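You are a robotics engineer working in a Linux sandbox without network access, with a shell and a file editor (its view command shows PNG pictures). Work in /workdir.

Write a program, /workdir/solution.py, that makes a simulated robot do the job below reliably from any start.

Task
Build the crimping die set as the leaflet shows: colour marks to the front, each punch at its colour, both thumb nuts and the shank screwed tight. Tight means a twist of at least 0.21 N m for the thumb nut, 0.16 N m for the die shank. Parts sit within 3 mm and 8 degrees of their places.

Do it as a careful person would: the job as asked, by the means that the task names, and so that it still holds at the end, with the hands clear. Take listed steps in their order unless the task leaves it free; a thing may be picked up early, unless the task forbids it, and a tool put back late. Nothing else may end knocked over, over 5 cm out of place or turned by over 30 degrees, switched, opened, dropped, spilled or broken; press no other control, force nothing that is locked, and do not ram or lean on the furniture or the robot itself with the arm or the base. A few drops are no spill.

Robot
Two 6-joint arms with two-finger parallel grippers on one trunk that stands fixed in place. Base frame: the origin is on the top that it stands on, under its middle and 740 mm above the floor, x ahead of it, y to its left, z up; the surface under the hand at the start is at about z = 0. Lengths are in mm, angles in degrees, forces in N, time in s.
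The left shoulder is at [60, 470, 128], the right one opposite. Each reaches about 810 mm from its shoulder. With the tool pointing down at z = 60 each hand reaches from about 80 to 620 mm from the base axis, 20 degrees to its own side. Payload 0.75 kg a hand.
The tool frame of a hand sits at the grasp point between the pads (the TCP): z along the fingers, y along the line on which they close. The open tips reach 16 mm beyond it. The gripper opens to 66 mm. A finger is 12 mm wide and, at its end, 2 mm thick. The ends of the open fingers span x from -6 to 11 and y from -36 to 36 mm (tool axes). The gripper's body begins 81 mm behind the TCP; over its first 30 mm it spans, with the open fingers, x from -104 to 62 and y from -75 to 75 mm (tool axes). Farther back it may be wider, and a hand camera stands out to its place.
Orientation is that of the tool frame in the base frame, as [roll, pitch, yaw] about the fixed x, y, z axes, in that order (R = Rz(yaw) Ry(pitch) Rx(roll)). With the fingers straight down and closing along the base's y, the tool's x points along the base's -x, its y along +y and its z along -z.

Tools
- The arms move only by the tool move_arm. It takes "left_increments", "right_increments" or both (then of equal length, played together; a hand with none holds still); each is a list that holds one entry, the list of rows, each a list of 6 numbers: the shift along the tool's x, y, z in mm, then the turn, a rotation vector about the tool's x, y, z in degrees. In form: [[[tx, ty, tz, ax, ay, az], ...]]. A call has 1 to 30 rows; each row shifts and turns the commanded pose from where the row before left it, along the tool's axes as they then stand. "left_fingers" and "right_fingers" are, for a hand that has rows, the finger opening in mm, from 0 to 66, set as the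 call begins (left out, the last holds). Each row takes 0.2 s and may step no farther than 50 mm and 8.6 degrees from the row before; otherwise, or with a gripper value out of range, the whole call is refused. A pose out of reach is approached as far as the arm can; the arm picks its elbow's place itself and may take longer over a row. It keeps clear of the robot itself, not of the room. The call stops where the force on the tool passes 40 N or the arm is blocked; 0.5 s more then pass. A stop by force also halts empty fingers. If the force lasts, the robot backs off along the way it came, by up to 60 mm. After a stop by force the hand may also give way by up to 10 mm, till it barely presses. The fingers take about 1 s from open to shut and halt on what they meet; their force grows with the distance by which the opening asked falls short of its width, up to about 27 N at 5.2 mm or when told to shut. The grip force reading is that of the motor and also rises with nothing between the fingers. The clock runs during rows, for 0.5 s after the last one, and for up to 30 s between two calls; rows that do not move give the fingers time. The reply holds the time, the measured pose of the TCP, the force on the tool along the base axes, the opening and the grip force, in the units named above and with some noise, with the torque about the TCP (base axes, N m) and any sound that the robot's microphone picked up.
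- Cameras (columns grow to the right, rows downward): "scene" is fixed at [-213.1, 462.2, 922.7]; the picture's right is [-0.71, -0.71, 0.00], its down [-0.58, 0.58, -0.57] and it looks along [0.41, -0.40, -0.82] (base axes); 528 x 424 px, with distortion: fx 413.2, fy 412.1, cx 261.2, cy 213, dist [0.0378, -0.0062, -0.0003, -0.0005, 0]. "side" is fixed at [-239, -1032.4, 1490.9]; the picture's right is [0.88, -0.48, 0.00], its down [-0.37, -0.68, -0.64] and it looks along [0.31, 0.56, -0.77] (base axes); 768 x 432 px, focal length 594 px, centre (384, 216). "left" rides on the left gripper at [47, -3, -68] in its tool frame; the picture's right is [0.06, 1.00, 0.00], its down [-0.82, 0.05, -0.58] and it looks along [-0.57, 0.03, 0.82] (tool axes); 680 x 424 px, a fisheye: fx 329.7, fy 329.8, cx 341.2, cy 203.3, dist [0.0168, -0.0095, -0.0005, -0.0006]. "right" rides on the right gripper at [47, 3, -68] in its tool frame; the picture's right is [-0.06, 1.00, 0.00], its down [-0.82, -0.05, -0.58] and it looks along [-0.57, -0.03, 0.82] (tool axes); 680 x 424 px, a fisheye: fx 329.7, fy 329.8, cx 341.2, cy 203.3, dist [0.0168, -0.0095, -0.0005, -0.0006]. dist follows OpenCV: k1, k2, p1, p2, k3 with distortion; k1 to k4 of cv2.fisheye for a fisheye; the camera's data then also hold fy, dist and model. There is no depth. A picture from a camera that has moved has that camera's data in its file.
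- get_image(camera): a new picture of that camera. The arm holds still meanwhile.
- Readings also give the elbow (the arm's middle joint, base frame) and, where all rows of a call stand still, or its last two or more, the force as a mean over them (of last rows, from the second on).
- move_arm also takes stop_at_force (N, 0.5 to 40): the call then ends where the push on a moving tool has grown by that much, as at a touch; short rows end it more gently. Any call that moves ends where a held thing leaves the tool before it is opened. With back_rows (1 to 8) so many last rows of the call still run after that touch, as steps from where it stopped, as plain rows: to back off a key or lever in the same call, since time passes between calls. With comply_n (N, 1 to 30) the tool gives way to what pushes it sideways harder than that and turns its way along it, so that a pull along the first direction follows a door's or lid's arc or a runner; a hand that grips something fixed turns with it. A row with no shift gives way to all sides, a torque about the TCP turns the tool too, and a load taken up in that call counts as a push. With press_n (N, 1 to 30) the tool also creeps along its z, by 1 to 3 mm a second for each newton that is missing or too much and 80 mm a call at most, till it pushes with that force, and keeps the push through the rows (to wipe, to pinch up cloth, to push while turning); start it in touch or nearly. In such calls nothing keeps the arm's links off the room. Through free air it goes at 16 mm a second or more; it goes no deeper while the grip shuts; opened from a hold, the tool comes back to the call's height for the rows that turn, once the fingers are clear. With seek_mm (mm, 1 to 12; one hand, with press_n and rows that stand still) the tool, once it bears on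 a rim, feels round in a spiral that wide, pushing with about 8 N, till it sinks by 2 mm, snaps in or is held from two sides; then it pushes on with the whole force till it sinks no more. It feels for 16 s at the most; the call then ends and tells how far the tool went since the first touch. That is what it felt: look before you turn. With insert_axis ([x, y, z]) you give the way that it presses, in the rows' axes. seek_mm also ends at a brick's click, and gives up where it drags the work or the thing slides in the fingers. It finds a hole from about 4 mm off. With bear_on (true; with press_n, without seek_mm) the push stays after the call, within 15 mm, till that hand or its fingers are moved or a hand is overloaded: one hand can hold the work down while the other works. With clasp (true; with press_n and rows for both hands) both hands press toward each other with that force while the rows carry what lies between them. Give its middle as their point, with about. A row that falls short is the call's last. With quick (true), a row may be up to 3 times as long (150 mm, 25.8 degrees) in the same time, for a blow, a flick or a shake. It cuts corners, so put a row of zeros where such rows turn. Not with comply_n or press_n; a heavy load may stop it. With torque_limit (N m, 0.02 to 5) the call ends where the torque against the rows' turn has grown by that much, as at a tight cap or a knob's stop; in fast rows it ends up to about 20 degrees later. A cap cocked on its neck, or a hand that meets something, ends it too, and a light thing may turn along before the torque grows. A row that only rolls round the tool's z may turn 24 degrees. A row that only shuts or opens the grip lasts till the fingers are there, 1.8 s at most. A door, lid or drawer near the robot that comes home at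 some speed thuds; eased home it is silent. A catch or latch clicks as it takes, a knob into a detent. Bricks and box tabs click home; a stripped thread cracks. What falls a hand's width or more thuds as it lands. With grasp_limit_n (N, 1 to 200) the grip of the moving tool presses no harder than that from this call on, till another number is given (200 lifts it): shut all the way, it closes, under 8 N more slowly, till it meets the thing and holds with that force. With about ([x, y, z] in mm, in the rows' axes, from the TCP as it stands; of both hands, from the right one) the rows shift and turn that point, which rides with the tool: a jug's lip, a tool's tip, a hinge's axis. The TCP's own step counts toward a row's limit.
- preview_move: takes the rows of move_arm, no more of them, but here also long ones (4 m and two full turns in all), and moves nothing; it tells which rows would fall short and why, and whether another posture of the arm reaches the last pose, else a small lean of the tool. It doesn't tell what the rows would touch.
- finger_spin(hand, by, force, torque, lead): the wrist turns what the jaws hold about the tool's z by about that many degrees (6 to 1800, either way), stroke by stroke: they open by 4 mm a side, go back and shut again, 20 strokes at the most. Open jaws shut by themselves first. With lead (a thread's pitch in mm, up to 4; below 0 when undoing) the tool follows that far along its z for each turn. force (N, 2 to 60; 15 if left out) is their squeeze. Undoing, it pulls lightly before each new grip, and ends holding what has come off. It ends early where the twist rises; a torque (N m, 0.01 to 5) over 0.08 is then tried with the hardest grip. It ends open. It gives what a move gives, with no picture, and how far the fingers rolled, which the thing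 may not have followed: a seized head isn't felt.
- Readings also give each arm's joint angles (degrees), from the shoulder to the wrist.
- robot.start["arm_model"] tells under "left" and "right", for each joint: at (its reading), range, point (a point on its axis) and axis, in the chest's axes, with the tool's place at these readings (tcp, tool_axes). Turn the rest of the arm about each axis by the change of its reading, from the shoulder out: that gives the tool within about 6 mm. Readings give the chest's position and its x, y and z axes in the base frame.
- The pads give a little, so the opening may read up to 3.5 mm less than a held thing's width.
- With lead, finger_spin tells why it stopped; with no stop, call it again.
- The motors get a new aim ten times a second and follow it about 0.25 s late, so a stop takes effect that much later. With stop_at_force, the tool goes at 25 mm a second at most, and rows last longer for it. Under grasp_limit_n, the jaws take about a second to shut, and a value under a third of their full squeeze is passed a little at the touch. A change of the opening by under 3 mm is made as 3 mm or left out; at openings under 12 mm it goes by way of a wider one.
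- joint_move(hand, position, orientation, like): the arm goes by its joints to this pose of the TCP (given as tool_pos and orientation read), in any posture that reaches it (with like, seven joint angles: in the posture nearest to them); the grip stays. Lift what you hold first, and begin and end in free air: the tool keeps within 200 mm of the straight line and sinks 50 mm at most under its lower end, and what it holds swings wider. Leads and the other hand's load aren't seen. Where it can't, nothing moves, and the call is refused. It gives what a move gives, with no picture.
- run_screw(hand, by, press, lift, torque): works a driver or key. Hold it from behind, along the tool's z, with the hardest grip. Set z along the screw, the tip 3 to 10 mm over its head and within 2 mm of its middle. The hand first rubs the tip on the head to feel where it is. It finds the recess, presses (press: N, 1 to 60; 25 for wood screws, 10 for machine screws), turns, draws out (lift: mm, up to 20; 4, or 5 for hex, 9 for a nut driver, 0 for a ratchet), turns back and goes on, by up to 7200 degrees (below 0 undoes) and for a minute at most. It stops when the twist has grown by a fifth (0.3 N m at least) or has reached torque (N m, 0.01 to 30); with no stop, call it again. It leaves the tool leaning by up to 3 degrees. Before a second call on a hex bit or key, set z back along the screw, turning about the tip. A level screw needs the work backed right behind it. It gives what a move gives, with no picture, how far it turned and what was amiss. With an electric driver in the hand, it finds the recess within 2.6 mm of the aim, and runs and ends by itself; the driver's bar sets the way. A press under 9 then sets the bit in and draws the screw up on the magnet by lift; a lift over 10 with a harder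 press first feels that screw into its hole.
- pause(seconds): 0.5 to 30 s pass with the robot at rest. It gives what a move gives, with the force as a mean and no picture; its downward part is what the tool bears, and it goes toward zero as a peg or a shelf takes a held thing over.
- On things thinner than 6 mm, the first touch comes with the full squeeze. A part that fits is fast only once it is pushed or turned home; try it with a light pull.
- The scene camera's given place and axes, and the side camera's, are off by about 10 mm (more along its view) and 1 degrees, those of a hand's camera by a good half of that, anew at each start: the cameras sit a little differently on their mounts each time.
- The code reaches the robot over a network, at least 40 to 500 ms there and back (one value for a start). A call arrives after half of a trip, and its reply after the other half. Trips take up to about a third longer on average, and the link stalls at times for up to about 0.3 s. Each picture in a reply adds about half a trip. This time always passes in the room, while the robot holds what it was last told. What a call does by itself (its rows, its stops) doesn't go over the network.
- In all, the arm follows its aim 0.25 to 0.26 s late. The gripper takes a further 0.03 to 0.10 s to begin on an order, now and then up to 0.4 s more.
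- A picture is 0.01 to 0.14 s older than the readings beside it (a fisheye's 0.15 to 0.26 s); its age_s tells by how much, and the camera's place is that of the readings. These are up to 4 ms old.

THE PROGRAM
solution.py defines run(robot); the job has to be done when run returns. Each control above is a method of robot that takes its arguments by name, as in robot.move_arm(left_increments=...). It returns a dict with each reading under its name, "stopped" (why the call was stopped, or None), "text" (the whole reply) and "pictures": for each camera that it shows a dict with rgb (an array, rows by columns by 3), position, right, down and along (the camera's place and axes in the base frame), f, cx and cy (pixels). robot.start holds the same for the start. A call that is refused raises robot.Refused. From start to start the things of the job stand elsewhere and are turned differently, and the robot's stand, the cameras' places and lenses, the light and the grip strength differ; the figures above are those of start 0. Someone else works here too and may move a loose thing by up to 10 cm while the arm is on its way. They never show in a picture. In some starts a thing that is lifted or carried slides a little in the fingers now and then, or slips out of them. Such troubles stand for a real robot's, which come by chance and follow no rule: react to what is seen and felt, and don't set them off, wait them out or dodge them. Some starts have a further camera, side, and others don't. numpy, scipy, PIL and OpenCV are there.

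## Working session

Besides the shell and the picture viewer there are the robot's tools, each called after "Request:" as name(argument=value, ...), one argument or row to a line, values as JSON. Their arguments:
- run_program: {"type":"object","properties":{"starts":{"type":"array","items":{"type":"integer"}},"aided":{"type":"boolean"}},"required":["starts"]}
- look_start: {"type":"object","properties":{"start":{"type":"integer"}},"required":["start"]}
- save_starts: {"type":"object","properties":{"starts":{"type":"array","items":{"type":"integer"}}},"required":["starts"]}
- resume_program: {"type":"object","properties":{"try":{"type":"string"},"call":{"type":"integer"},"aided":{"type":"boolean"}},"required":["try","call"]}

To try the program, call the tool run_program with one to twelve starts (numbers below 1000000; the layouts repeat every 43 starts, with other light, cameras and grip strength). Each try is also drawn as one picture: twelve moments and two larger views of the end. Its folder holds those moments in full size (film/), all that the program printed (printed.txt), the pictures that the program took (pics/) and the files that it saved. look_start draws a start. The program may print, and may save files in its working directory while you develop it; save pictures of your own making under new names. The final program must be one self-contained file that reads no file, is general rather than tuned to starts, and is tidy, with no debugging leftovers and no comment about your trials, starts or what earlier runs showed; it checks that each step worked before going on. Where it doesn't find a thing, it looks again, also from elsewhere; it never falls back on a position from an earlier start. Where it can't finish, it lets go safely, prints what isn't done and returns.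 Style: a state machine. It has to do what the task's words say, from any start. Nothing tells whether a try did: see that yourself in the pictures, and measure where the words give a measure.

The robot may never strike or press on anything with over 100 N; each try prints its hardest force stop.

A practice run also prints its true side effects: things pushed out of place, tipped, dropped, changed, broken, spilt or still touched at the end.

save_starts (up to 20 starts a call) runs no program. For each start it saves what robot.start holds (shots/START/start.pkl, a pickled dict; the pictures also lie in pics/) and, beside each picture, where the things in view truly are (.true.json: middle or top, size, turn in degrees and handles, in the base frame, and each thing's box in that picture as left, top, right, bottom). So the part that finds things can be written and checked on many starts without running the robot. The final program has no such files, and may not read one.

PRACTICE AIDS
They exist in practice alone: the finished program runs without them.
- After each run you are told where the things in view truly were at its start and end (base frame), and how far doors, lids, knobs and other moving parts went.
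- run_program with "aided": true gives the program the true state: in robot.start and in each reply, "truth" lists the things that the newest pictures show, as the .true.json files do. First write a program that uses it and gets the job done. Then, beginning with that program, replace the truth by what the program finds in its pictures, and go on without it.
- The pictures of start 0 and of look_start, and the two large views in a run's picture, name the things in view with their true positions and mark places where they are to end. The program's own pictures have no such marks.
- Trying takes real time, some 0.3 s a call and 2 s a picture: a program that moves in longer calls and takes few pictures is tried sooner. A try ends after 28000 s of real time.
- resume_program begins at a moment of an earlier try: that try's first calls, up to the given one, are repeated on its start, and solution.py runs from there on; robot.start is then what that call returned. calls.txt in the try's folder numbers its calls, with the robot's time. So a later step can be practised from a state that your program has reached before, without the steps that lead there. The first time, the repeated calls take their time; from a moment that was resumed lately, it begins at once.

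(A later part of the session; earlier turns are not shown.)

```bash
cd /workdir && wc -l src/*.py && cat build.py && cat src/1_geometry.py src/2_shapes.py src/4_parts.py
```

```text
  148 src/1_geometry.py
  247 src/2_shapes.py
  151 src/3_vision.py
  106 src/3b_colour.py
  109 src/4_parts.py
  118 src/4b_finder.py
  230 src/5_arm.py
  144 src/6_bench.py
  190 src/7_plan.py
  241 src/8_cell.py
   22 src/99_dev.py
  288 src/9_job.py
 1994 total
import glob,sys,re
opt=dict(a.split('=') for a in sys.argv[1:] if '=' in a)
src=''.join(open(f).read() for f in sorted(glob.glob('src/[0-9]*.py'),key=lambda f:f.replace('99','z')))
res=glob.glob('/workdir/runs/'+opt['r'].replace('/','*/s')+'.pkl')[0] if 'r' in opt else None
src+=f"RESUME, STATE, STOP_AT, STOP_AFTER = {res!r}, {opt.get('state')!r}, {opt.get('at',99)}, {opt.get('after',99)}  #D\n"
if 'final' in sys.argv: src=''.join(l for l in src.splitlines(True) if not l.rstrip().endswith('#D'))
compile(src,'s','exec')
if 'lib' not in sys.argv: open('solution.py','w').write(src)
if 'final' not in sys.argv: open('tmp/lib.py','w').write(src)
"""Builds the crimping die set with two arms, guided by the hand cameras.

Lengths are in mm and angles in degrees unless a name says otherwise. Poses are 4 x 4 matrices.
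The world frame is the base frame with z = 0 on the table. The shoe's frame has x along the
shoe and its front toward -y; a part's frame has z along its holes and z = 0 at its foot.
"""
from dataclasses import dataclass, field
from functools import cache, cached_property
from itertools import product

import cv2
import numpy as np
from scipy.optimize import least_squares
from scipy.spatial import ConvexHull
from scipy.spatial.transform import Rotation
import os, pickle, time  #D
np.set_printoptions(precision=1, suppress=True, linewidth=200)  #D
NOTES = []  #D
def note(*a):  #D
    NOTES.append(' '.join(f'{x:.2f}' if isinstance(x, float) else str(x) for x in a))  #D
    if os.path.basename(os.getcwd()) != 'workdir': open('notes.txt', 'a').write(NOTES[-1] + '\n')  #D


# ---------------------------------------------------------------- poses

def rotation(vector):
    """Rotation matrix of a rotation vector in degrees."""
    x, y, z = vector = np.radians(vector)
    angle = np.sqrt(vector @ vector)
    if angle < 1e-12:
        return np.eye(3)
    cross = np.array([[0, -z, y], [z, 0, -x], [-y, x, 0]]) / angle
    return np.eye(3) + np.sin(angle) * cross + (1 - np.cos(angle)) * cross @ cross


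def pose(place=(0, 0, 0), turn=(0, 0, 0)):
    matrix = np.eye(4)
    matrix[:3, :3] = rotation(turn)
    matrix[:3, 3] = place
    return matrix


def shift(x=0.0, y=0.0, z=0.0):
    matrix = np.eye(4)
    matrix[:3, 3] = x, y, z
    return matrix


def about_x(angle):
    return pose(turn=(angle, 0, 0))


def about_y(angle):
    return pose(turn=(0, angle, 0))


def about_z(angle):
    return pose(turn=(0, 0, angle))


def inverse(matrix):
    result = np.eye(4)
    result[:3, :3] = matrix[:3, :3].T
    result[:3, 3] = -matrix[:3, :3].T @ matrix[:3, 3]
    return result


def twist(matrix):
    """Shift and rotation vector of a pose, as six numbers."""
    return np.r_[matrix[:3, 3], Rotation.from_matrix(matrix[:3, :3]).as_rotvec(degrees=True)]


def untwist(six):
    return pose(six[:3], six[3:])


def apply(matrix, points):
    return np.asarray(points, float) @ matrix[:3, :3].T + matrix[:3, 3]


def heading(matrix):
    return np.degrees(np.arctan2(matrix[1, 0], matrix[0, 0]))


def on_table(x, y, yaw=0.0):
    return pose((x, y, 0), (0, 0, yaw))


def levelled(matrix):
    """The same pose with its z axis swung to the vertical."""
    result = matrix.copy()
    axis = np.cross(matrix[:3, 2], (0, 0, 1))
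    angle = np.degrees(np.arctan2(norm(axis), matrix[2, 2]))
    result[:3, :3] = rotation(axis / (norm(axis) + 1e-12) * angle) @ matrix[:3, :3]
    return result


def apart(a, b):
    """Horizontal distance of two poses."""
    return norm(a[:2, 3] - b[:2, 3])


def norm(vector, axis=None):
    return np.linalg.norm(vector, axis=axis)


def unit(vectors):
    return vectors / (np.linalg.norm(vectors, axis=-1, keepdims=True) + 1e-12)


def pointing_down(yaw, lean=0.0):
    """Tool orientation whose camera faces the heading yaw; a positive lean points it ahead."""
    return about_z(yaw) @ about_y(180 - lean)


# ---------------------------------------------------------------- kinematics

SHOULDER = {"left": np.array([60, 470, 128.0]), "right": np.array([60, -470, 128.0])}
JOINT_SIGNS = {"left": np.array([-1, 1, 1, -1, 1, -1]), "right": np.ones(6)}
JOINT_LOW = np.array([-150, -95, 14, -120, 10, -168])
JOINT_HIGH = np.array([150, 67, 165, 120, 120, 168])
ELBOW_OFFSET, UPPER_ARM, FOREARM, HAND = 60.0, 300.0, 300.0, 199.75


def forward(side, q):
    elbow = shift(*SHOULDER[side]) @ about_z(q[0]) @ about_y(q[1]) @ shift(ELBOW_OFFSET, 0, UPPER_ARM)
    wrist = elbow @ about_y(q[2]) @ shift(z=FOREARM)
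    return wrist @ about_z(q[3]) @ about_y(q[4]) @ about_z(q[5]) @ shift(z=HAND)


def backward(side, tool):
    """Joint angles of a tool pose; a pose beyond reach gives the stretched arm."""
    x, y, z = tool[:3, 3] - HAND * tool[:3, 2] - SHOULDER[side]
    out, upper = np.hypot(x, y), np.hypot(ELBOW_OFFSET, UPPER_ARM)
    bend = np.arccos(np.clip((out ** 2 + z ** 2 - upper ** 2 - FOREARM ** 2) / (2 * upper * FOREARM), -1, 1))
    crook = np.arctan2(ELBOW_OFFSET, UPPER_ARM)
    lift = np.arctan2(out, z) - np.arctan2(FOREARM * np.sin(bend), upper + FOREARM * np.cos(bend)) - crook
    q1, q2, q3 = np.degrees([np.arctan2(y, x), lift, bend + crook])
    rest = (rotation((0, 0, q1)) @ rotation((0, q2 + q3, 0))).T @ tool[:3, :3]
    wrist = np.arctan2(rest[1, 2], rest[0, 2]), np.arccos(np.clip(rest[2, 2], -1, 1)), np.arctan2(rest[2, 1], -rest[2, 0])
    return np.r_[q1, q2, q3, np.degrees(wrist)]


def joint_room(q):
    """How far the joints are from their nearest limit."""
    return min((q - JOINT_LOW).min(), (JOINT_HIGH - q).min())


# ---------------------------------------------------------------- shapes

class Shape:
    """A rigid thing as sampled edges, flanks of turned surfaces, and convex solids."""

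    FACES = 18

    def __init__(self):
        self.edges = np.zeros((0, 6))       # point, tangent
        self.flanks = np.zeros((0, 9))      # point on the axis, axis, radius, slope, side
        self.planes = np.zeros((0, self.FACES, 4))
        self.corners = []

    def line(self, a, b, count):
        a, b = np.array(a, float), np.array(b, float)
        points = a + np.arange(1, count + 1)[:, None] / (count + 1) * (b - a)
        self.edges = np.vstack([self.edges, np.c_[points, np.tile(unit(b - a), (count, 1))]])
        return self

    def loop(self, corners, spacing):
        for a, b in zip(corners, corners[1:] + corners[:1]):
            self.line(a, b, max(2, round(norm(np.subtract(a, b)) / spacing)))
        return self

    def rectangle(self, a, b, z, x=0, y=0, spacing=4):
        return self.loop([(x - a, y - b, z), (x + a, y - b, z), (x + a, y + b, z), (x - a, y + b, z)], spacing)

    def circle(self, radius, z, x=0, y=0):
        angles = np.linspace(0, 2 * np.pi, int(8 + 1.4 * radius), endpoint=False)
        c, s, zero = np.cos(angles), np.sin(angles), 0 * angles
        self.edges = np.vstack([self.edges, np.c_[x + radius * c, y + radius * s, z + zero, -s, c, zero]])
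        return self

    def solid(self, corners):
        corners = np.array(corners, float)
        planes = np.unique(ConvexHull(corners).equations.round(4), axis=0)
        planes = planes[np.arange(self.FACES) % len(planes)]
        self.planes = np.concatenate([self.planes, planes[None]])
        self.corners.append(corners)
        return self

    def box(self, a, b, low, high, x=0, y=0):
        steps = 2 + int(a // 25)
        return self.solid(list(product(np.linspace(x - a, x + a, steps), (y - b, y + b), (low, high))))

    def block(self, a, b, low, high, x=0, y=0, spacing=4):
        """A box with all its edges."""
        self.rectangle(a, b, low, x, y, spacing).rectangle(a, b, high, x, y, spacing)
        for i, j in product((x - a, x + a), (y - b, y + b)):
            self.line((i, j, low), (i, j, high), max(1, round((high - low) / spacing)))
        return self.box(a, b, low, high, x, y)

    def rod(self, radius, low, high, x=0, y=0, top=None):
        """A cylinder, or with top a cone, whose flanks count as edges."""
        top = radius if top is None else top
        count = int(np.clip((high - low) / 3, 1, 14))
        for u, side in product(np.arange(1, count + 1) / (count + 1), (1, -1)):
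            flank = x, y, low + u * (high - low), 0, 0, 1, radius + u * (top - radius), (top - radius) / (high - low), side
            self.flanks = np.vstack([self.flanks, flank])
        angles = np.arange(16) * np.pi / 8
        return self.solid([(x + r * np.cos(a), y + r * np.sin(a), z) for r, z in ((radius, low), (top, high)) for a in angles])

    def drum(self, radius, low, high):
        """A cylinder with both its rims."""
        return self.rod(radius, low, high).circle(radius, low).circle(radius, high)

    def moved(self, matrix):
        result, turn = Shape(), matrix[:3, :3].T
        result.edges = np.c_[apply(matrix, self.edges[:, :3]), self.edges[:, 3:] @ turn]
        result.flanks = np.c_[apply(matrix, self.flanks[:, :3]), self.flanks[:, 3:6] @ turn, self.flanks[:, 6:]]
        normals = self.planes[..., :3] @ turn
        result.planes = np.dstack([normals, self.planes[..., 3] - normals @ matrix[:3, 3]])
        result.corners = [apply(matrix, corners) for corners in self.corners]
        return result

    def __add__(self, other):
        result = Shape()
        result.edges = np.vstack([self.edges, other.edges])
        result.flanks = np.vstack([self.flanks, other.flanks])
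        result.planes = np.concatenate([self.planes, other.planes])
        result.corners = self.corners + other.corners
        return result

    @cached_property
    def bounds(self):
        return np.array([(corners.min(0), corners.max(0)) for corners in self.corners]).reshape(-1, 2, 3)

    @cached_property
    def cloud(self):
        """Points that cover the solids closely enough to test for collisions."""
        points = [np.vstack(self.corners), self.edges[:, :3], self.flanks[:, :3]]
        return np.vstack(points)

    def outline(self, eye):
        """Points and tangents of all edges and flanks as seen from eye."""
        centre, axis, (radius, slope, side) = self.flanks[:, :3], self.flanks[:, 3:6], self.flanks[:, 6:].T
        height = ((eye - centre) * axis).sum(1)
        across = eye - centre - height[:, None] * axis
        cos = (radius + slope * height) / (norm(across, 1) + 1e-9)
        sin = side * np.sqrt(np.maximum(1 - cos ** 2, 0))
        out = cos[:, None] * unit(across) + sin[:, None] * np.cross(axis, unit(across))
        flanks = np.c_[centre + radius[:, None] * out, unit(axis + slope[:, None] * out)][abs(cos) < 1]
        both = np.vstack([self.edges, flanks])
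        return both[:, :3], both[:, 3:]

    def hides(self, eye, points, grow=-0.25):
        """Which points lie behind a solid, as seen from eye."""
        hidden = np.zeros(len(points), bool)
        for planes in self.planes:
            start = planes[:, :3] @ eye + planes[:, 3] - grow
            rate = (points - eye) @ planes[:, :3].T + 1e-9
            crossing = -start / rate
            enter = np.where(rate < 0, crossing, 0).max(1, initial=0)
            hidden |= enter < np.where(rate > 0, crossing, 1).min(1, initial=1)
        return hidden

    def clearance(self, points, enough=40.0):
        """Least distance of the points from the solids, up to enough; below zero inside."""
        low, high = self.bounds[:, 0] - enough, self.bounds[:, 1] + enough
        least = enough
        for i in np.flatnonzero((points.max(0) > low).all(1) & (points.min(0) < high).all(1)):
            near = points[((points > low[i]) & (points < high[i])).all(1)]
            if len(near):
                least = min(least, (near @ self.planes[i, :, :3].T + self.planes[i, :, 3]).max(1).min())
        return least


# ---------------------------------------------------------------- the gripper

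OPEN = 66.0
TIP = np.array([3.5, 0.0, 16.0])     # middle of the fingers' ends, in the tool frame
FINGER_SECTIONS = (                  # z, then the spans in x and, from the gripping face outward, in y
    (16, -1.2, 8.8, 0.0, 1.0), (-38, -21, 19.2, 5.4, 26), (-47, -24, 26, 6, 28), (-64, -27, 33, 8, 30), (-81, -22, 22, 8, 30))
BODY_BOXES = (                       # rail, hand camera, front bracket, motor
    ((-22, 22), (-75, 75), (-111, -81)), ((38, 62), (-12, 12), (-82, -58)),
    ((-104, -40), (-23, 23), (-125, -81)), ((-35, 35), (-40, 40), (-215, -111)))


def finger_section(section, gap, side):
    z, x0, x1, y0, y1 = section
    return [(x, side * (gap / 2 + y), z) for x in (x0, x1) for y in (y0, y1)]


def fingers(gap):
    """Both fingers as solids, in the tool frame."""
    shape = Shape()
    for side, (a, b) in product((1, -1), ((0, 2), (1, 5))):
        shape.solid([p for section in FINGER_SECTIONS[a:b] for p in finger_section(section, gap, side)])
    return shape


def finger_edges(gap):
    """The edges that the fingers show to their own camera."""
    shape = Shape()
    for side in (1, -1):
        near, far, outer, inner = ((x, side * (gap / 2 + y), z) for x, y, z in (
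            (8.74, 0.23, 16.36), (-1.14, -0.19, 15.07), (17.8, 22.8, -31.5), (-23.5, 6.15, -45.4)))
        shape.line(near, outer, 22).line(near, far, 4).line(far, inner, 22)
    return shape


def gripper_cloud(gap):
    """Points over the gripper's surface, in the tool frame."""
    points = shut_gripper_cloud()
    on_finger = (points[:, 2] > -81) & (points[:, 0] < 36)
    return points + np.outer(np.sign(points[:, 1]) * on_finger, (0, gap / 2, 0))


@cache
def shut_gripper_cloud():
    sections = np.array(FINGER_SECTIONS)[::-1]
    points = []
    for z, side in product(np.r_[16, 12, np.arange(6, -82, -7)], (1, -1)):
        x0, x1, y0, y1 = (np.interp(z, sections[:, 0], column) for column in sections.T[1:])
        xs, ys = np.linspace(x0, x1, 3 + int((x1 - x0) // 14)), np.linspace(y0, y1, 2 + int((y1 - y0) // 10))
        points += [(x, side * (y + 0.01), z) for x, y in product(xs, ys) if x in (x0, x1) or y in (y0, y1)]
    for box, spacing in zip(BODY_BOXES, (13, 9, 10, 30)):
        grid = np.array(list(product(*(np.linspace(a, b, 2 + (b - a) // spacing) for a, b in box))))
        points += list(grid[(grid[:, :, None] == np.array(box)).any((1, 2))])
    return np.array(points)


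# ---------------------------------------------------------------- the die set

SHOE_TOP, PIN_TOP, PUNCH_PITCH = 22.0, 34.0, 24.0
PILLAR_X, PILLAR_SHOULDER, PILLAR_TOP = 76.0, 106.0, 125.5
FRONT_MARK = (76.0, -38.0, SHOE_TOP)


def shoe_shape():
    shape = Shape().block(109.8, 51.8, 1.7, SHOE_TOP, spacing=6).rectangle(38.5, 13.45, 28).rectangle(35.5, 10.55, 28)
    for side in (1, -1):
        x = side * PILLAR_X
        shape.box(38.5, 1.5, SHOE_TOP, 28, y=12 * side).box(1.5, 13.5, SHOE_TOP, 28, x=37 * side)
        shape.rod(7.8, SHOE_TOP, 103.3, x).circle(7.8, 103.3, x).rod(7.8, 103.3, 108.7, x, top=3.9)
        shape.rod(3.9, 108.7, PILLAR_TOP - 0.6, x).circle(3.3, PILLAR_TOP + 0.3, x)
        for pin in ((48 * side, 0), (16 * side, 38), (16 * side, -38)):
            shape.rod(2.85, SHOE_TOP, PIN_TOP - 1.5, *pin).circle(1.85, PIN_TOP, *pin)
    return shape


def anvil_shape():
    shape = Shape().block(35, 10, 0, 21)
    for x in (-24, 0, 24):
        shape.rectangle(7, 10, 24, x).box(7, 10, 21, 24, x)
    return shape


def guide_shape():
    shape = Shape().block(26, 7, 0, 15, spacing=3)
    for side in (1, -1):
        shape.circle(3.25, 15, 16 * side).circle(3.25, 0, 16 * side).box(2, 7, 15, 19, 8.5 * side)
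    return shape


def plate_shape(thickness, bore):
    shape = Shape().block(98, 23, 0, thickness, spacing=6)
    for x, z in product((-PILLAR_X, PILLAR_X), (0, thickness)):
        shape.circle(bore, z, x)
    return shape


def punch_plate_shape():
    shape = plate_shape(12, 12.1)
    for x in (-PUNCH_PITCH, 0, PUNCH_PITCH):
        shape.circle(5, 12, x).rectangle(6.7, 3.9, 12, x, -16.5)
    return shape


def shank_shape():
    shape = Shape().drum(13, 0, 20).rod(10.5, 20, 28).rod(13, 28, 37).circle(13, 28)
    return shape.rod(13, 37, 40, top=11.3).circle(11.3, 40).circle(3.8, 0)


SHOE = shoe_shape()
SHOE_BLOCK = Shape().box(110, 52, 1.7, SHOE_TOP)
MAST = Shape().rod(52, 0, 50).rod(46, 50, 120).rod(30, 120, 900)
ARM_BASES = sum((Shape().rod(106, 0, 20, x, y).rod(72, 20, 190, x, y) for x, y, _ in SHOULDER.values()), Shape())
LEAFLET_WIDTH, LEAFLET_DEPTH = 420.0, 195.0


def leaflet_shape(width=LEAFLET_WIDTH):
    """The leaflet on its easel; x runs back from the middle of its lower edge."""
    section = (0, 0), (0, 8), (118, 278), (130, 278), (LEAFLET_DEPTH, 0)
    return Shape().solid([(x, y, z) for x, z in section for y in (-width / 2, width / 2)])


# ---------------------------------------------------------------- the parts

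@dataclass(frozen=True, eq=False)
class Rest:
    """A way in which a part lies on the table. Its frame is level, on the table under the part's middle."""
    name: str
    part: np.ndarray        # the part's pose in that frame
    shape: Shape
    patch: Shape
    yaws: tuple             # the headings that look different


@dataclass(frozen=True, eq=False)
class Kind:
    """A kind of part: how it looks, where it is pinched, and how it may be turned without a change."""
    name: str
    shape: Shape
    colour: str
    height: float
    width: float            # across the fingers
    pinch: float            # height of the finger tips over its foot
    period: int = 0         # turn about its z after which it looks the same; 0 for a round part
    patch: Shape = None     # the piece of it that has the colour, if not all
    reversible: bool = False
    slant: float = 0.0      # of its axis, when it lies on its side
    raised: float = 0.0     # how high its foot usually is when it stands

    @cached_property
    def rests(self):
        turns = [("upright", np.eye(4), self.period)]
        if self.period == 0:
            turns.append(("lying", about_y(90 + self.slant), 180 if self.reversible else 360))
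        elif self.width < 30:
            turns += [("on its side", about_x(90), 360), ("on end", about_y(90), 360)]
        if not self.reversible:
            turns.append(("upside down", about_y(180), self.period))
        rests = []
        for name, turn, period in turns:
            part = turn @ shift(z=-self.height / 2)
            part = shift(z=self.raised * (name == "upright") - self.shape.moved(part).bounds[:, 0, 2].min()) @ part
            yaws = tuple(range(0, max(period, 1), 6 if self.width > 40 else 12))
            rests.append(Rest(name, part, self.shape.moved(part), (self.patch or self.shape).moved(part), yaws))
        return rests


ANVIL = Kind("anvil", anvil_shape(), "black and steel", 24, 20, 12, 180)
GUIDE = Kind("strip guide", guide_shape(), "brass", 19, 14, 5, 180)
POST = Kind("stop post", Shape().drum(7.3, 0, 40).circle(3.3, 39).circle(3.3, 1), "orange", 40, 14, 22, reversible=True)
SPRING = Kind("spring", Shape().drum(15.1, 1.7, 48.2).circle(8.2, 48.2).circle(8.2, 1.7).box(8, 8, 0, 50), "blue", 50, 30, 28, reversible=True)
BUSH = Kind("guide bush", Shape().drum(17, 0, 3.8).rod(11.5, 3.8, 27).circle(11.5, 27).circle(8.2, 27).circle(8.2, 0),
            "brass", 27, 23, 10, slant=10.5)
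PUNCH_PLATE = Kind("punch plate", punch_plate_shape(), "steel", 12, 46, 3, 360, Shape().box(98, 23, 9, 12))
PUNCH_SHAPE = Shape().drum(8.5, 34, 44).rod(4.55, 5, 34).rod(2, 0, 5, top=4.55)
PUNCHES = [Kind(colour + " punch", PUNCH_SHAPE, colour, 44, 17, 35.5, patch=Shape().rod(8.5, 34, 44), slant=-7.8, raised=3)
           for colour in ("red", "yellow", "green")]
TOP_PLATE = Kind("top plate", plate_shape(10, 8.5).rod(3.95, 10, 21).circle(3, 22), "black", 22, 46, 2.5, 180)
NUT = Kind("thumb nut", Shape().drum(15.6, 5, 16).circle(4.25, 16).rod(8, 0, 5).circle(8, 0).circle(4.25, 0), "steel", 16, 30, 5,
           patch=Shape().rod(15.6, 13, 16))
SHANK = Kind("shank", shank_shape(), "steel", 40, 26, 14)
RACK = Kind("rack", Shape().block(61, 22, 0, 30, spacing=6), "wood", 30, 44, 0, 180)


@dataclass(eq=False)
class Part:
    """A part, and where it is known to be: lying at a place, or with rest None in a hand or on the shoe."""
    kind: Kind
    rest: Rest = None
    place: np.ndarray = None
    step: "Step" = None     # the step that put it on the shoe; its place is then in the shoe's frame
    score: float = 0.0

    @property
    def pose(self):
        return self.place if self.rest is None else self.place @ self.rest.part

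    @property
    def shape(self):
        return self.kind.shape.moved(self.pose)


@dataclass(frozen=True, eq=False)
class Step:
    """A step of the leaflet: a part and its seat in the shoe's frame."""
    kind: Kind
    seat: np.ndarray
    entry: float            # height over the seat at which the part starts to engage
    snug: float             # height at which the fit gets close
    torque: float = 0.0     # that it has to be screwed to, in N m
    host: Kind = None       # the part that takes it, if not the shoe


def over_pillars(kind, z, snug, torque=0.0):
    return [Step(kind, shift(x, 0, z), PILLAR_TOP - z, snug - z, torque) for x in (-PILLAR_X, PILLAR_X)]


STEPS = [
    Step(ANVIL, shift(0, 0, SHOE_TOP), 6, 6),
    *(Step(GUIDE, shift(0, y, SHOE_TOP), 12, 12) for y in (-38, 38)),
    *(Step(POST, shift(x, 0, SHOE_TOP), 12, 12) for x in (-48, 48)),
    *over_pillars(SPRING, SHOE_TOP, PILLAR_SHOULDER),
    *over_pillars(BUSH, 72, PILLAR_SHOULDER),
    Step(PUNCH_PLATE, shift(0, 0, 76), PILLAR_TOP - 76, 23),
    *(Step(kind, shift(x, 0, 54), 34, 34, host=PUNCH_PLATE) for kind, x in zip(PUNCHES, (-PUNCH_PITCH, 0, PUNCH_PITCH))),
    Step(TOP_PLATE, shift(0, 0, 99), PILLAR_TOP - 99, PILLAR_SHOULDER - 99),
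    *over_pillars(NUT, 109, PILLAR_TOP, torque=0.21),
    Step(SHANK, shift(0, 0, 109), 12, 12, torque=0.16, host=TOP_PLATE),
]
```

```bash
cd /workdir && cat src/5_arm.py
```

```text
# ---------------------------------------------------------------- the arms

class Trouble(Exception):
    """A step did not go as planned."""


FRICTION = np.array([0.26, 0.5, 0.45, 0.09, 0.1, 0.3])       # how far a joint trails its command
JOINT_TOLERANCE = np.array([0.025, 0.025, 0.035, 0.06, 0.06, 0.15])


def sag(joints):
    """How far the commands have to lie beyond the joints to bear the arm's weight."""
    _, q2, q3, q4, q5, _ = np.radians(joints)
    upper, fore = np.sin(q2 + 0.2), np.sin(q2 + q3)
    hand = fore * np.cos(q5) + np.cos(q2 + q3) * np.sin(q5) * np.cos(q4)
    return np.array([0, -upper - 0.5 * fore, -0.62 * fore, 0.65 * np.sin(q4) * np.sin(q5) * fore, -0.45 * hand, 0])


class Arm:
    """One arm, its calibration, and the ways to move it. All poses taken and given are true poses."""

    def __init__(self, robot, side):
        self.robot, self.side = robot, side
        self.errors = np.zeros(15)          # joint offsets, camera mount, place of the shoulder
        self.read(robot.start)
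        self.aim = self.joints              # joint angles of the commanded pose
        self.aim_known = False
        self.bias = np.zeros(6)             # what the commands need beyond sag and friction
        self.friction = FRICTION
        self.direction = np.zeros(6)        # in which each joint last turned
        self.opening = OPEN
        self.sightings = []

    def read(self, reply):
        side = self.side
        turn = Rotation.from_euler("xyz", reply[side + "_orientation"], degrees=True).as_rotvec(degrees=True)
        self.joints = backward(side, pose(reply[side + "_tool_pos"], turn))
        self.force = np.array(reply[side + "_wrist_force"], float)
        self.gap, self.grip = reply[side + "_finger_gap"], reply[side + "_grasp_force"]
        self.text = reply.get("text", "")
        self.t = reply["t"]  #D

    def tool_at(self, joints, errors=None):
        errors = self.errors if errors is None else errors
        return shift(*errors[12:]) @ forward(self.side, joints + errors[:6])

    def joints_for(self, tool):
        return backward(self.side, shift(*-self.errors[12:]) @ tool) - self.errors[:6]

    def room(self, tool):
        return joint_room(self.joints_for(tool))

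    @property
    def tool(self):
        return self.tool_at(self.joints)

    @property
    def mount(self):
        return MOUNTS[self.side] @ untwist(self.errors[6:12])

    def look(self):
        reply = self.robot.get_image(camera=self.side)
        CALLS[0] += 1  #D
        view = View(self, reply["pictures"][self.side]["rgb"])
        view.n = len(VIEWS)  #D
        VIEWS.append(dict(side=self.side, tag="", joints=self.joints, gap=self.gap, errors=self.errors.copy(), t=self.t, truth=reply.get("truth")))  #D
        np.save(f"v{view.n:03d}.npy", view.rgb); pickle.dump((VIEWS, MOVES, FITS), open("log.pkl", "wb"))  #D
        return view

    def call(self, control, **arguments):
        CALLS[0] += 1  #D
        try:
            reply = getattr(self.robot, control)(**arguments)
        except self.robot.Refused as refusal:
            raise Trouble(f"{control} was refused: {refusal}") from refusal
        self.read(reply)
        if reply["stopped"] or "out of reach" in self.text:
            self.aim, self.aim_known = self.joints, False
            note("STOPPED", self.side, control, reply["stopped"], [l for l in self.text.split("\n") if "reach" in l])  #D
            return False
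        return True

    def send(self, aims, opening=None, rest=0, **options):
        """Runs through the joint aims, one row each. Tells whether the arm got through unstopped."""
        self.opening = self.opening if opening is None else float(np.clip(opening, 0, OPEN))
        aims = list(aims)
        aims += [aims[-1] if aims else self.aim] * rest
        for first in range(0, len(aims), 30):
            tools = [forward(self.side, q) for q in [self.aim] + aims[first:first + 30]]
            rows = [twist(inverse(a) @ b).round(4).tolist() for a, b in zip(tools, tools[1:])]
            before = self.joints  #D
            self.aim = aims[first:first + 30][-1]
            if not self.call("move_arm", **{self.side + "_increments": [rows], self.side + "_fingers": self.opening}, **options):
                return False
            MOVES.append((self.side, self.t, before, self.aim, self.joints, self.force, self.gap, self.grip, len(rows), self.aim_known))  #D
        return True

    def regain_aim(self):
        """Commands a pose outright, so that the commanded pose is known again. Only in free air."""
        aim = self.joints + sag(self.joints)
        tool = forward(self.side, aim)
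        self.aim_known = self.call(
            "joint_move", hand=self.side, position=tool[:3, 3].tolist(),
            orientation=Rotation.from_matrix(tool[:3, :3]).as_euler("xyz", degrees=True).tolist(),
            like=np.insert(aim * JOINT_SIGNS[self.side], 2, 0).tolist())
        self.aim = aim if self.aim_known else self.joints

    def sweep(self, path, opening=None, speed=1.0):
        """Moves through free air along straight lines in joint space, starting and ending gently."""
        fine, start = [self.aim], self.joints
        for q in path:
            fine += list(np.linspace(fine[-1], q + sag(q), 13)[1:])
        tools = [forward(self.side, q) for q in fine]
        steps = np.array([twist(inverse(a) @ b) for a, b in zip(tools, tools[1:])])
        length = np.r_[0, np.cumsum(np.maximum(norm(steps[:, :3], 1) / (44 * speed), norm(steps[:, 3:], 1) / 7.6) + 1e-6)]
        pace = np.r_[0.3, 0.7, np.ones(max(0, int(np.ceil(length[-1] - 2)))), 0.7, 0.3]
        marks = np.cumsum(pace) / pace.sum() * length[-1]
        aims = np.array([np.interp(marks, length, column) for column in np.transpose(fine)]).T
        directions = np.clip(4 * np.diff([start, *aims], axis=0), -1, 1)
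        if not self.send(aims + self.friction * directions, opening, rest=1):
            raise Trouble(f"the {self.side} arm was stopped on its way")
        self.bias, self.direction = 0.5 * np.clip(path[-1] - self.joints, -0.6, 0.6), np.zeros(6)

    def nudge(self, goal, opening=None):
        """One straight move toward the goal that allows for the joints' friction, and learns from what is still missing."""
        start, end = self.tool, self.joints_for(goal)
        way = twist(inverse(start) @ goal)
        rows = 1 + int(np.ceil(max(norm(way[:3]) / 12, norm(way[3:]) / 3.5)))
        direction = np.sign(end - self.joints) * (abs(end - self.joints) > JOINT_TOLERANCE)
        path = [self.joints_for(start @ untwist(way * (1 - left ** 2))) for left in np.linspace(1, 0, rows + 1)[1:]]
        aims = [np.where(direction != 0, q + sag(q) + self.bias + direction * self.friction, self.aim) for q in path]
        if not self.send(aims, opening):
            raise Trouble(f"the {self.side} arm was stopped")
        missing, turned = abs(direction) * (end - self.joints), direction * self.direction < 0
        if abs(self.force[2]) < 5:
            self.friction = np.clip(self.friction + 0.15 * turned * direction * missing, 0.4 * FRICTION, 2 * FRICTION)
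        self.bias = np.clip(self.bias + (0.75 - 0.15 * turned) * missing, -3, 3)
        self.direction = np.where(direction != 0, direction, self.direction)

    def miss(self, goal, points=TIP):
        """How far points of the tool are from where the goal would put them: sideways at the most, and over it."""
        off = np.atleast_2d(apply(self.tool, points) - apply(goal, points))
        return norm(off[:, :2], 1).max(), off[:, 2].mean()

    def close_in(self, goal, points=TIP, tolerance=1.0, opening=None):
        """Comes down to the goal through free air in ever shorter steps, until the points are within the tolerance."""
        trace = []  #D
        for height in (4, 1.5, 0.6, 0.2, -0.2, -0.5, -0.8, -1.0):
            aside, over = self.miss(goal, points)
            if over < 2 and aside < tolerance and opening in (None, self.opening):
                break
            if height < over or height < 1:
                self.nudge(shift(z=np.clip(over - 0.3, -1, height)) @ goal, opening)
                trace.append("%.1f/%.1f" % self.miss(goal, points))  #D
        note("   close", *trace)  #D

    def lower(self, goal, steps, force=8.0, points=TIP, guided=-np.inf):
        """Goes down the goal's vertical until it is there or bears on something; gives the height that is left.

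        steps gives the step for a height. Below the height guided, the tool keeps to the line that it is led along.
        """
        free, bias, stalls = [], self.bias, 0
        trace = []  #D
        while (left := self.miss(goal, points)[1]) > 0.5:
            step = min(steps(left), left)
            self.nudge(shift(z=-step) @ self.tool if left < guided else shift(z=left - step) @ goal)
            gone = left - self.miss(goal, points)[1]
            push = self.force[2] - np.median(free[-4:] or [1.0])
            trace.append("%.1f/%.1f" % self.miss(goal, points) + f":{self.force[2]:.0f}")  #D
            if gone > 0.6 * step and push < force:
                free.append(self.force[2])
                bias, stalls = self.bias, 0
            else:
                stalls += 1
                if push > 2 * force or (gone < 0.5 * step and push > force) or stalls > 4:
                    break
        note("   lower", *trace)  #D
        self.bias = bias
        return self.miss(goal, points)[1]

    def rise(self, height, step=100.0):
        """Goes straight up, correcting after each step."""
        start = self.tool
        for z in np.linspace(0, height, int(np.ceil(height / step)) + 1)[1:]:
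            goal = shift(z=z) @ start
            if self.room(goal) > -2:
                self.nudge(goal)

    def set_fingers(self, opening):
        self.send([], opening, rest=4)

    def relax(self):
        """Takes back whatever the command lies beyond the arm's place, so that nothing springs when the fingers open."""
        self.send([self.joints + sag(self.joints) + self.bias])

    def seek(self):
        """Lets the robot feel for the hole, straight down."""
        self.relax()
        self.send([], rest=2, press_n=10, seek_mm=3, insert_axis=(-self.tool[2, :3]).round(4).tolist())
        self.aim, self.aim_known = self.joints + sag(self.joints), False

    def note_sighting(self, view, thing, fit):
        """Keeps a fit of the shoe or the fingers for the calibration."""
        doubt = np.linalg.inv(fit.information + 1e-4 * np.eye(6)) + np.diag(np.square([0.25] * 3 + [0.1] * 3))
        self.sightings.append((thing, view.joints, inverse(view.camera) @ fit.pose, np.linalg.cholesky(np.linalg.inv(doubt)).T))

    def misfit(self, errors, shoe):
        mount = MOUNTS[self.side] @ untwist(errors[6:12])
        expected = np.array([1, 0.5, 0.5, 5, 5, 5, 8, 8, 8, 0.7, 0.7, 0.7, 10, 10, 10])
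        terms = [errors / expected]
        for thing, joints, seen, weight in self.sightings:
            frame = inverse(shoe) @ self.tool_at(joints, errors) if thing == "shoe" else np.eye(4)
            terms.append(weight @ twist(frame @ mount @ seen))
        return np.concatenate(terms)


VIEWS, MOVES, CALLS, FITS = [], [], [0], []  #D
def calibrate(arms, shoe):
    """Fits the arms' errors and the shoe's place to all sightings; gives the shoe's pose."""
    def misfit(x):
        return np.concatenate([arm.misfit(errors, on_table(*x[:3])) for arm, errors in zip(arms, x[3:].reshape(-1, 15))])

    start = np.r_[shoe[:2, 3], heading(shoe), np.concatenate([arm.errors for arm in arms])]
    best = least_squares(misfit, start, loss="soft_l1", f_scale=2, max_nfev=8).x
    for arm, errors in zip(arms, best[3:].reshape(-1, 15)):
        arm.errors = errors
    note("calib", best[:3], [len(a.sightings) for a in arms], float(np.sqrt((misfit(best) ** 2).mean())), *[a.errors for a in arms])  #D
    return on_table(*best[:3])
```

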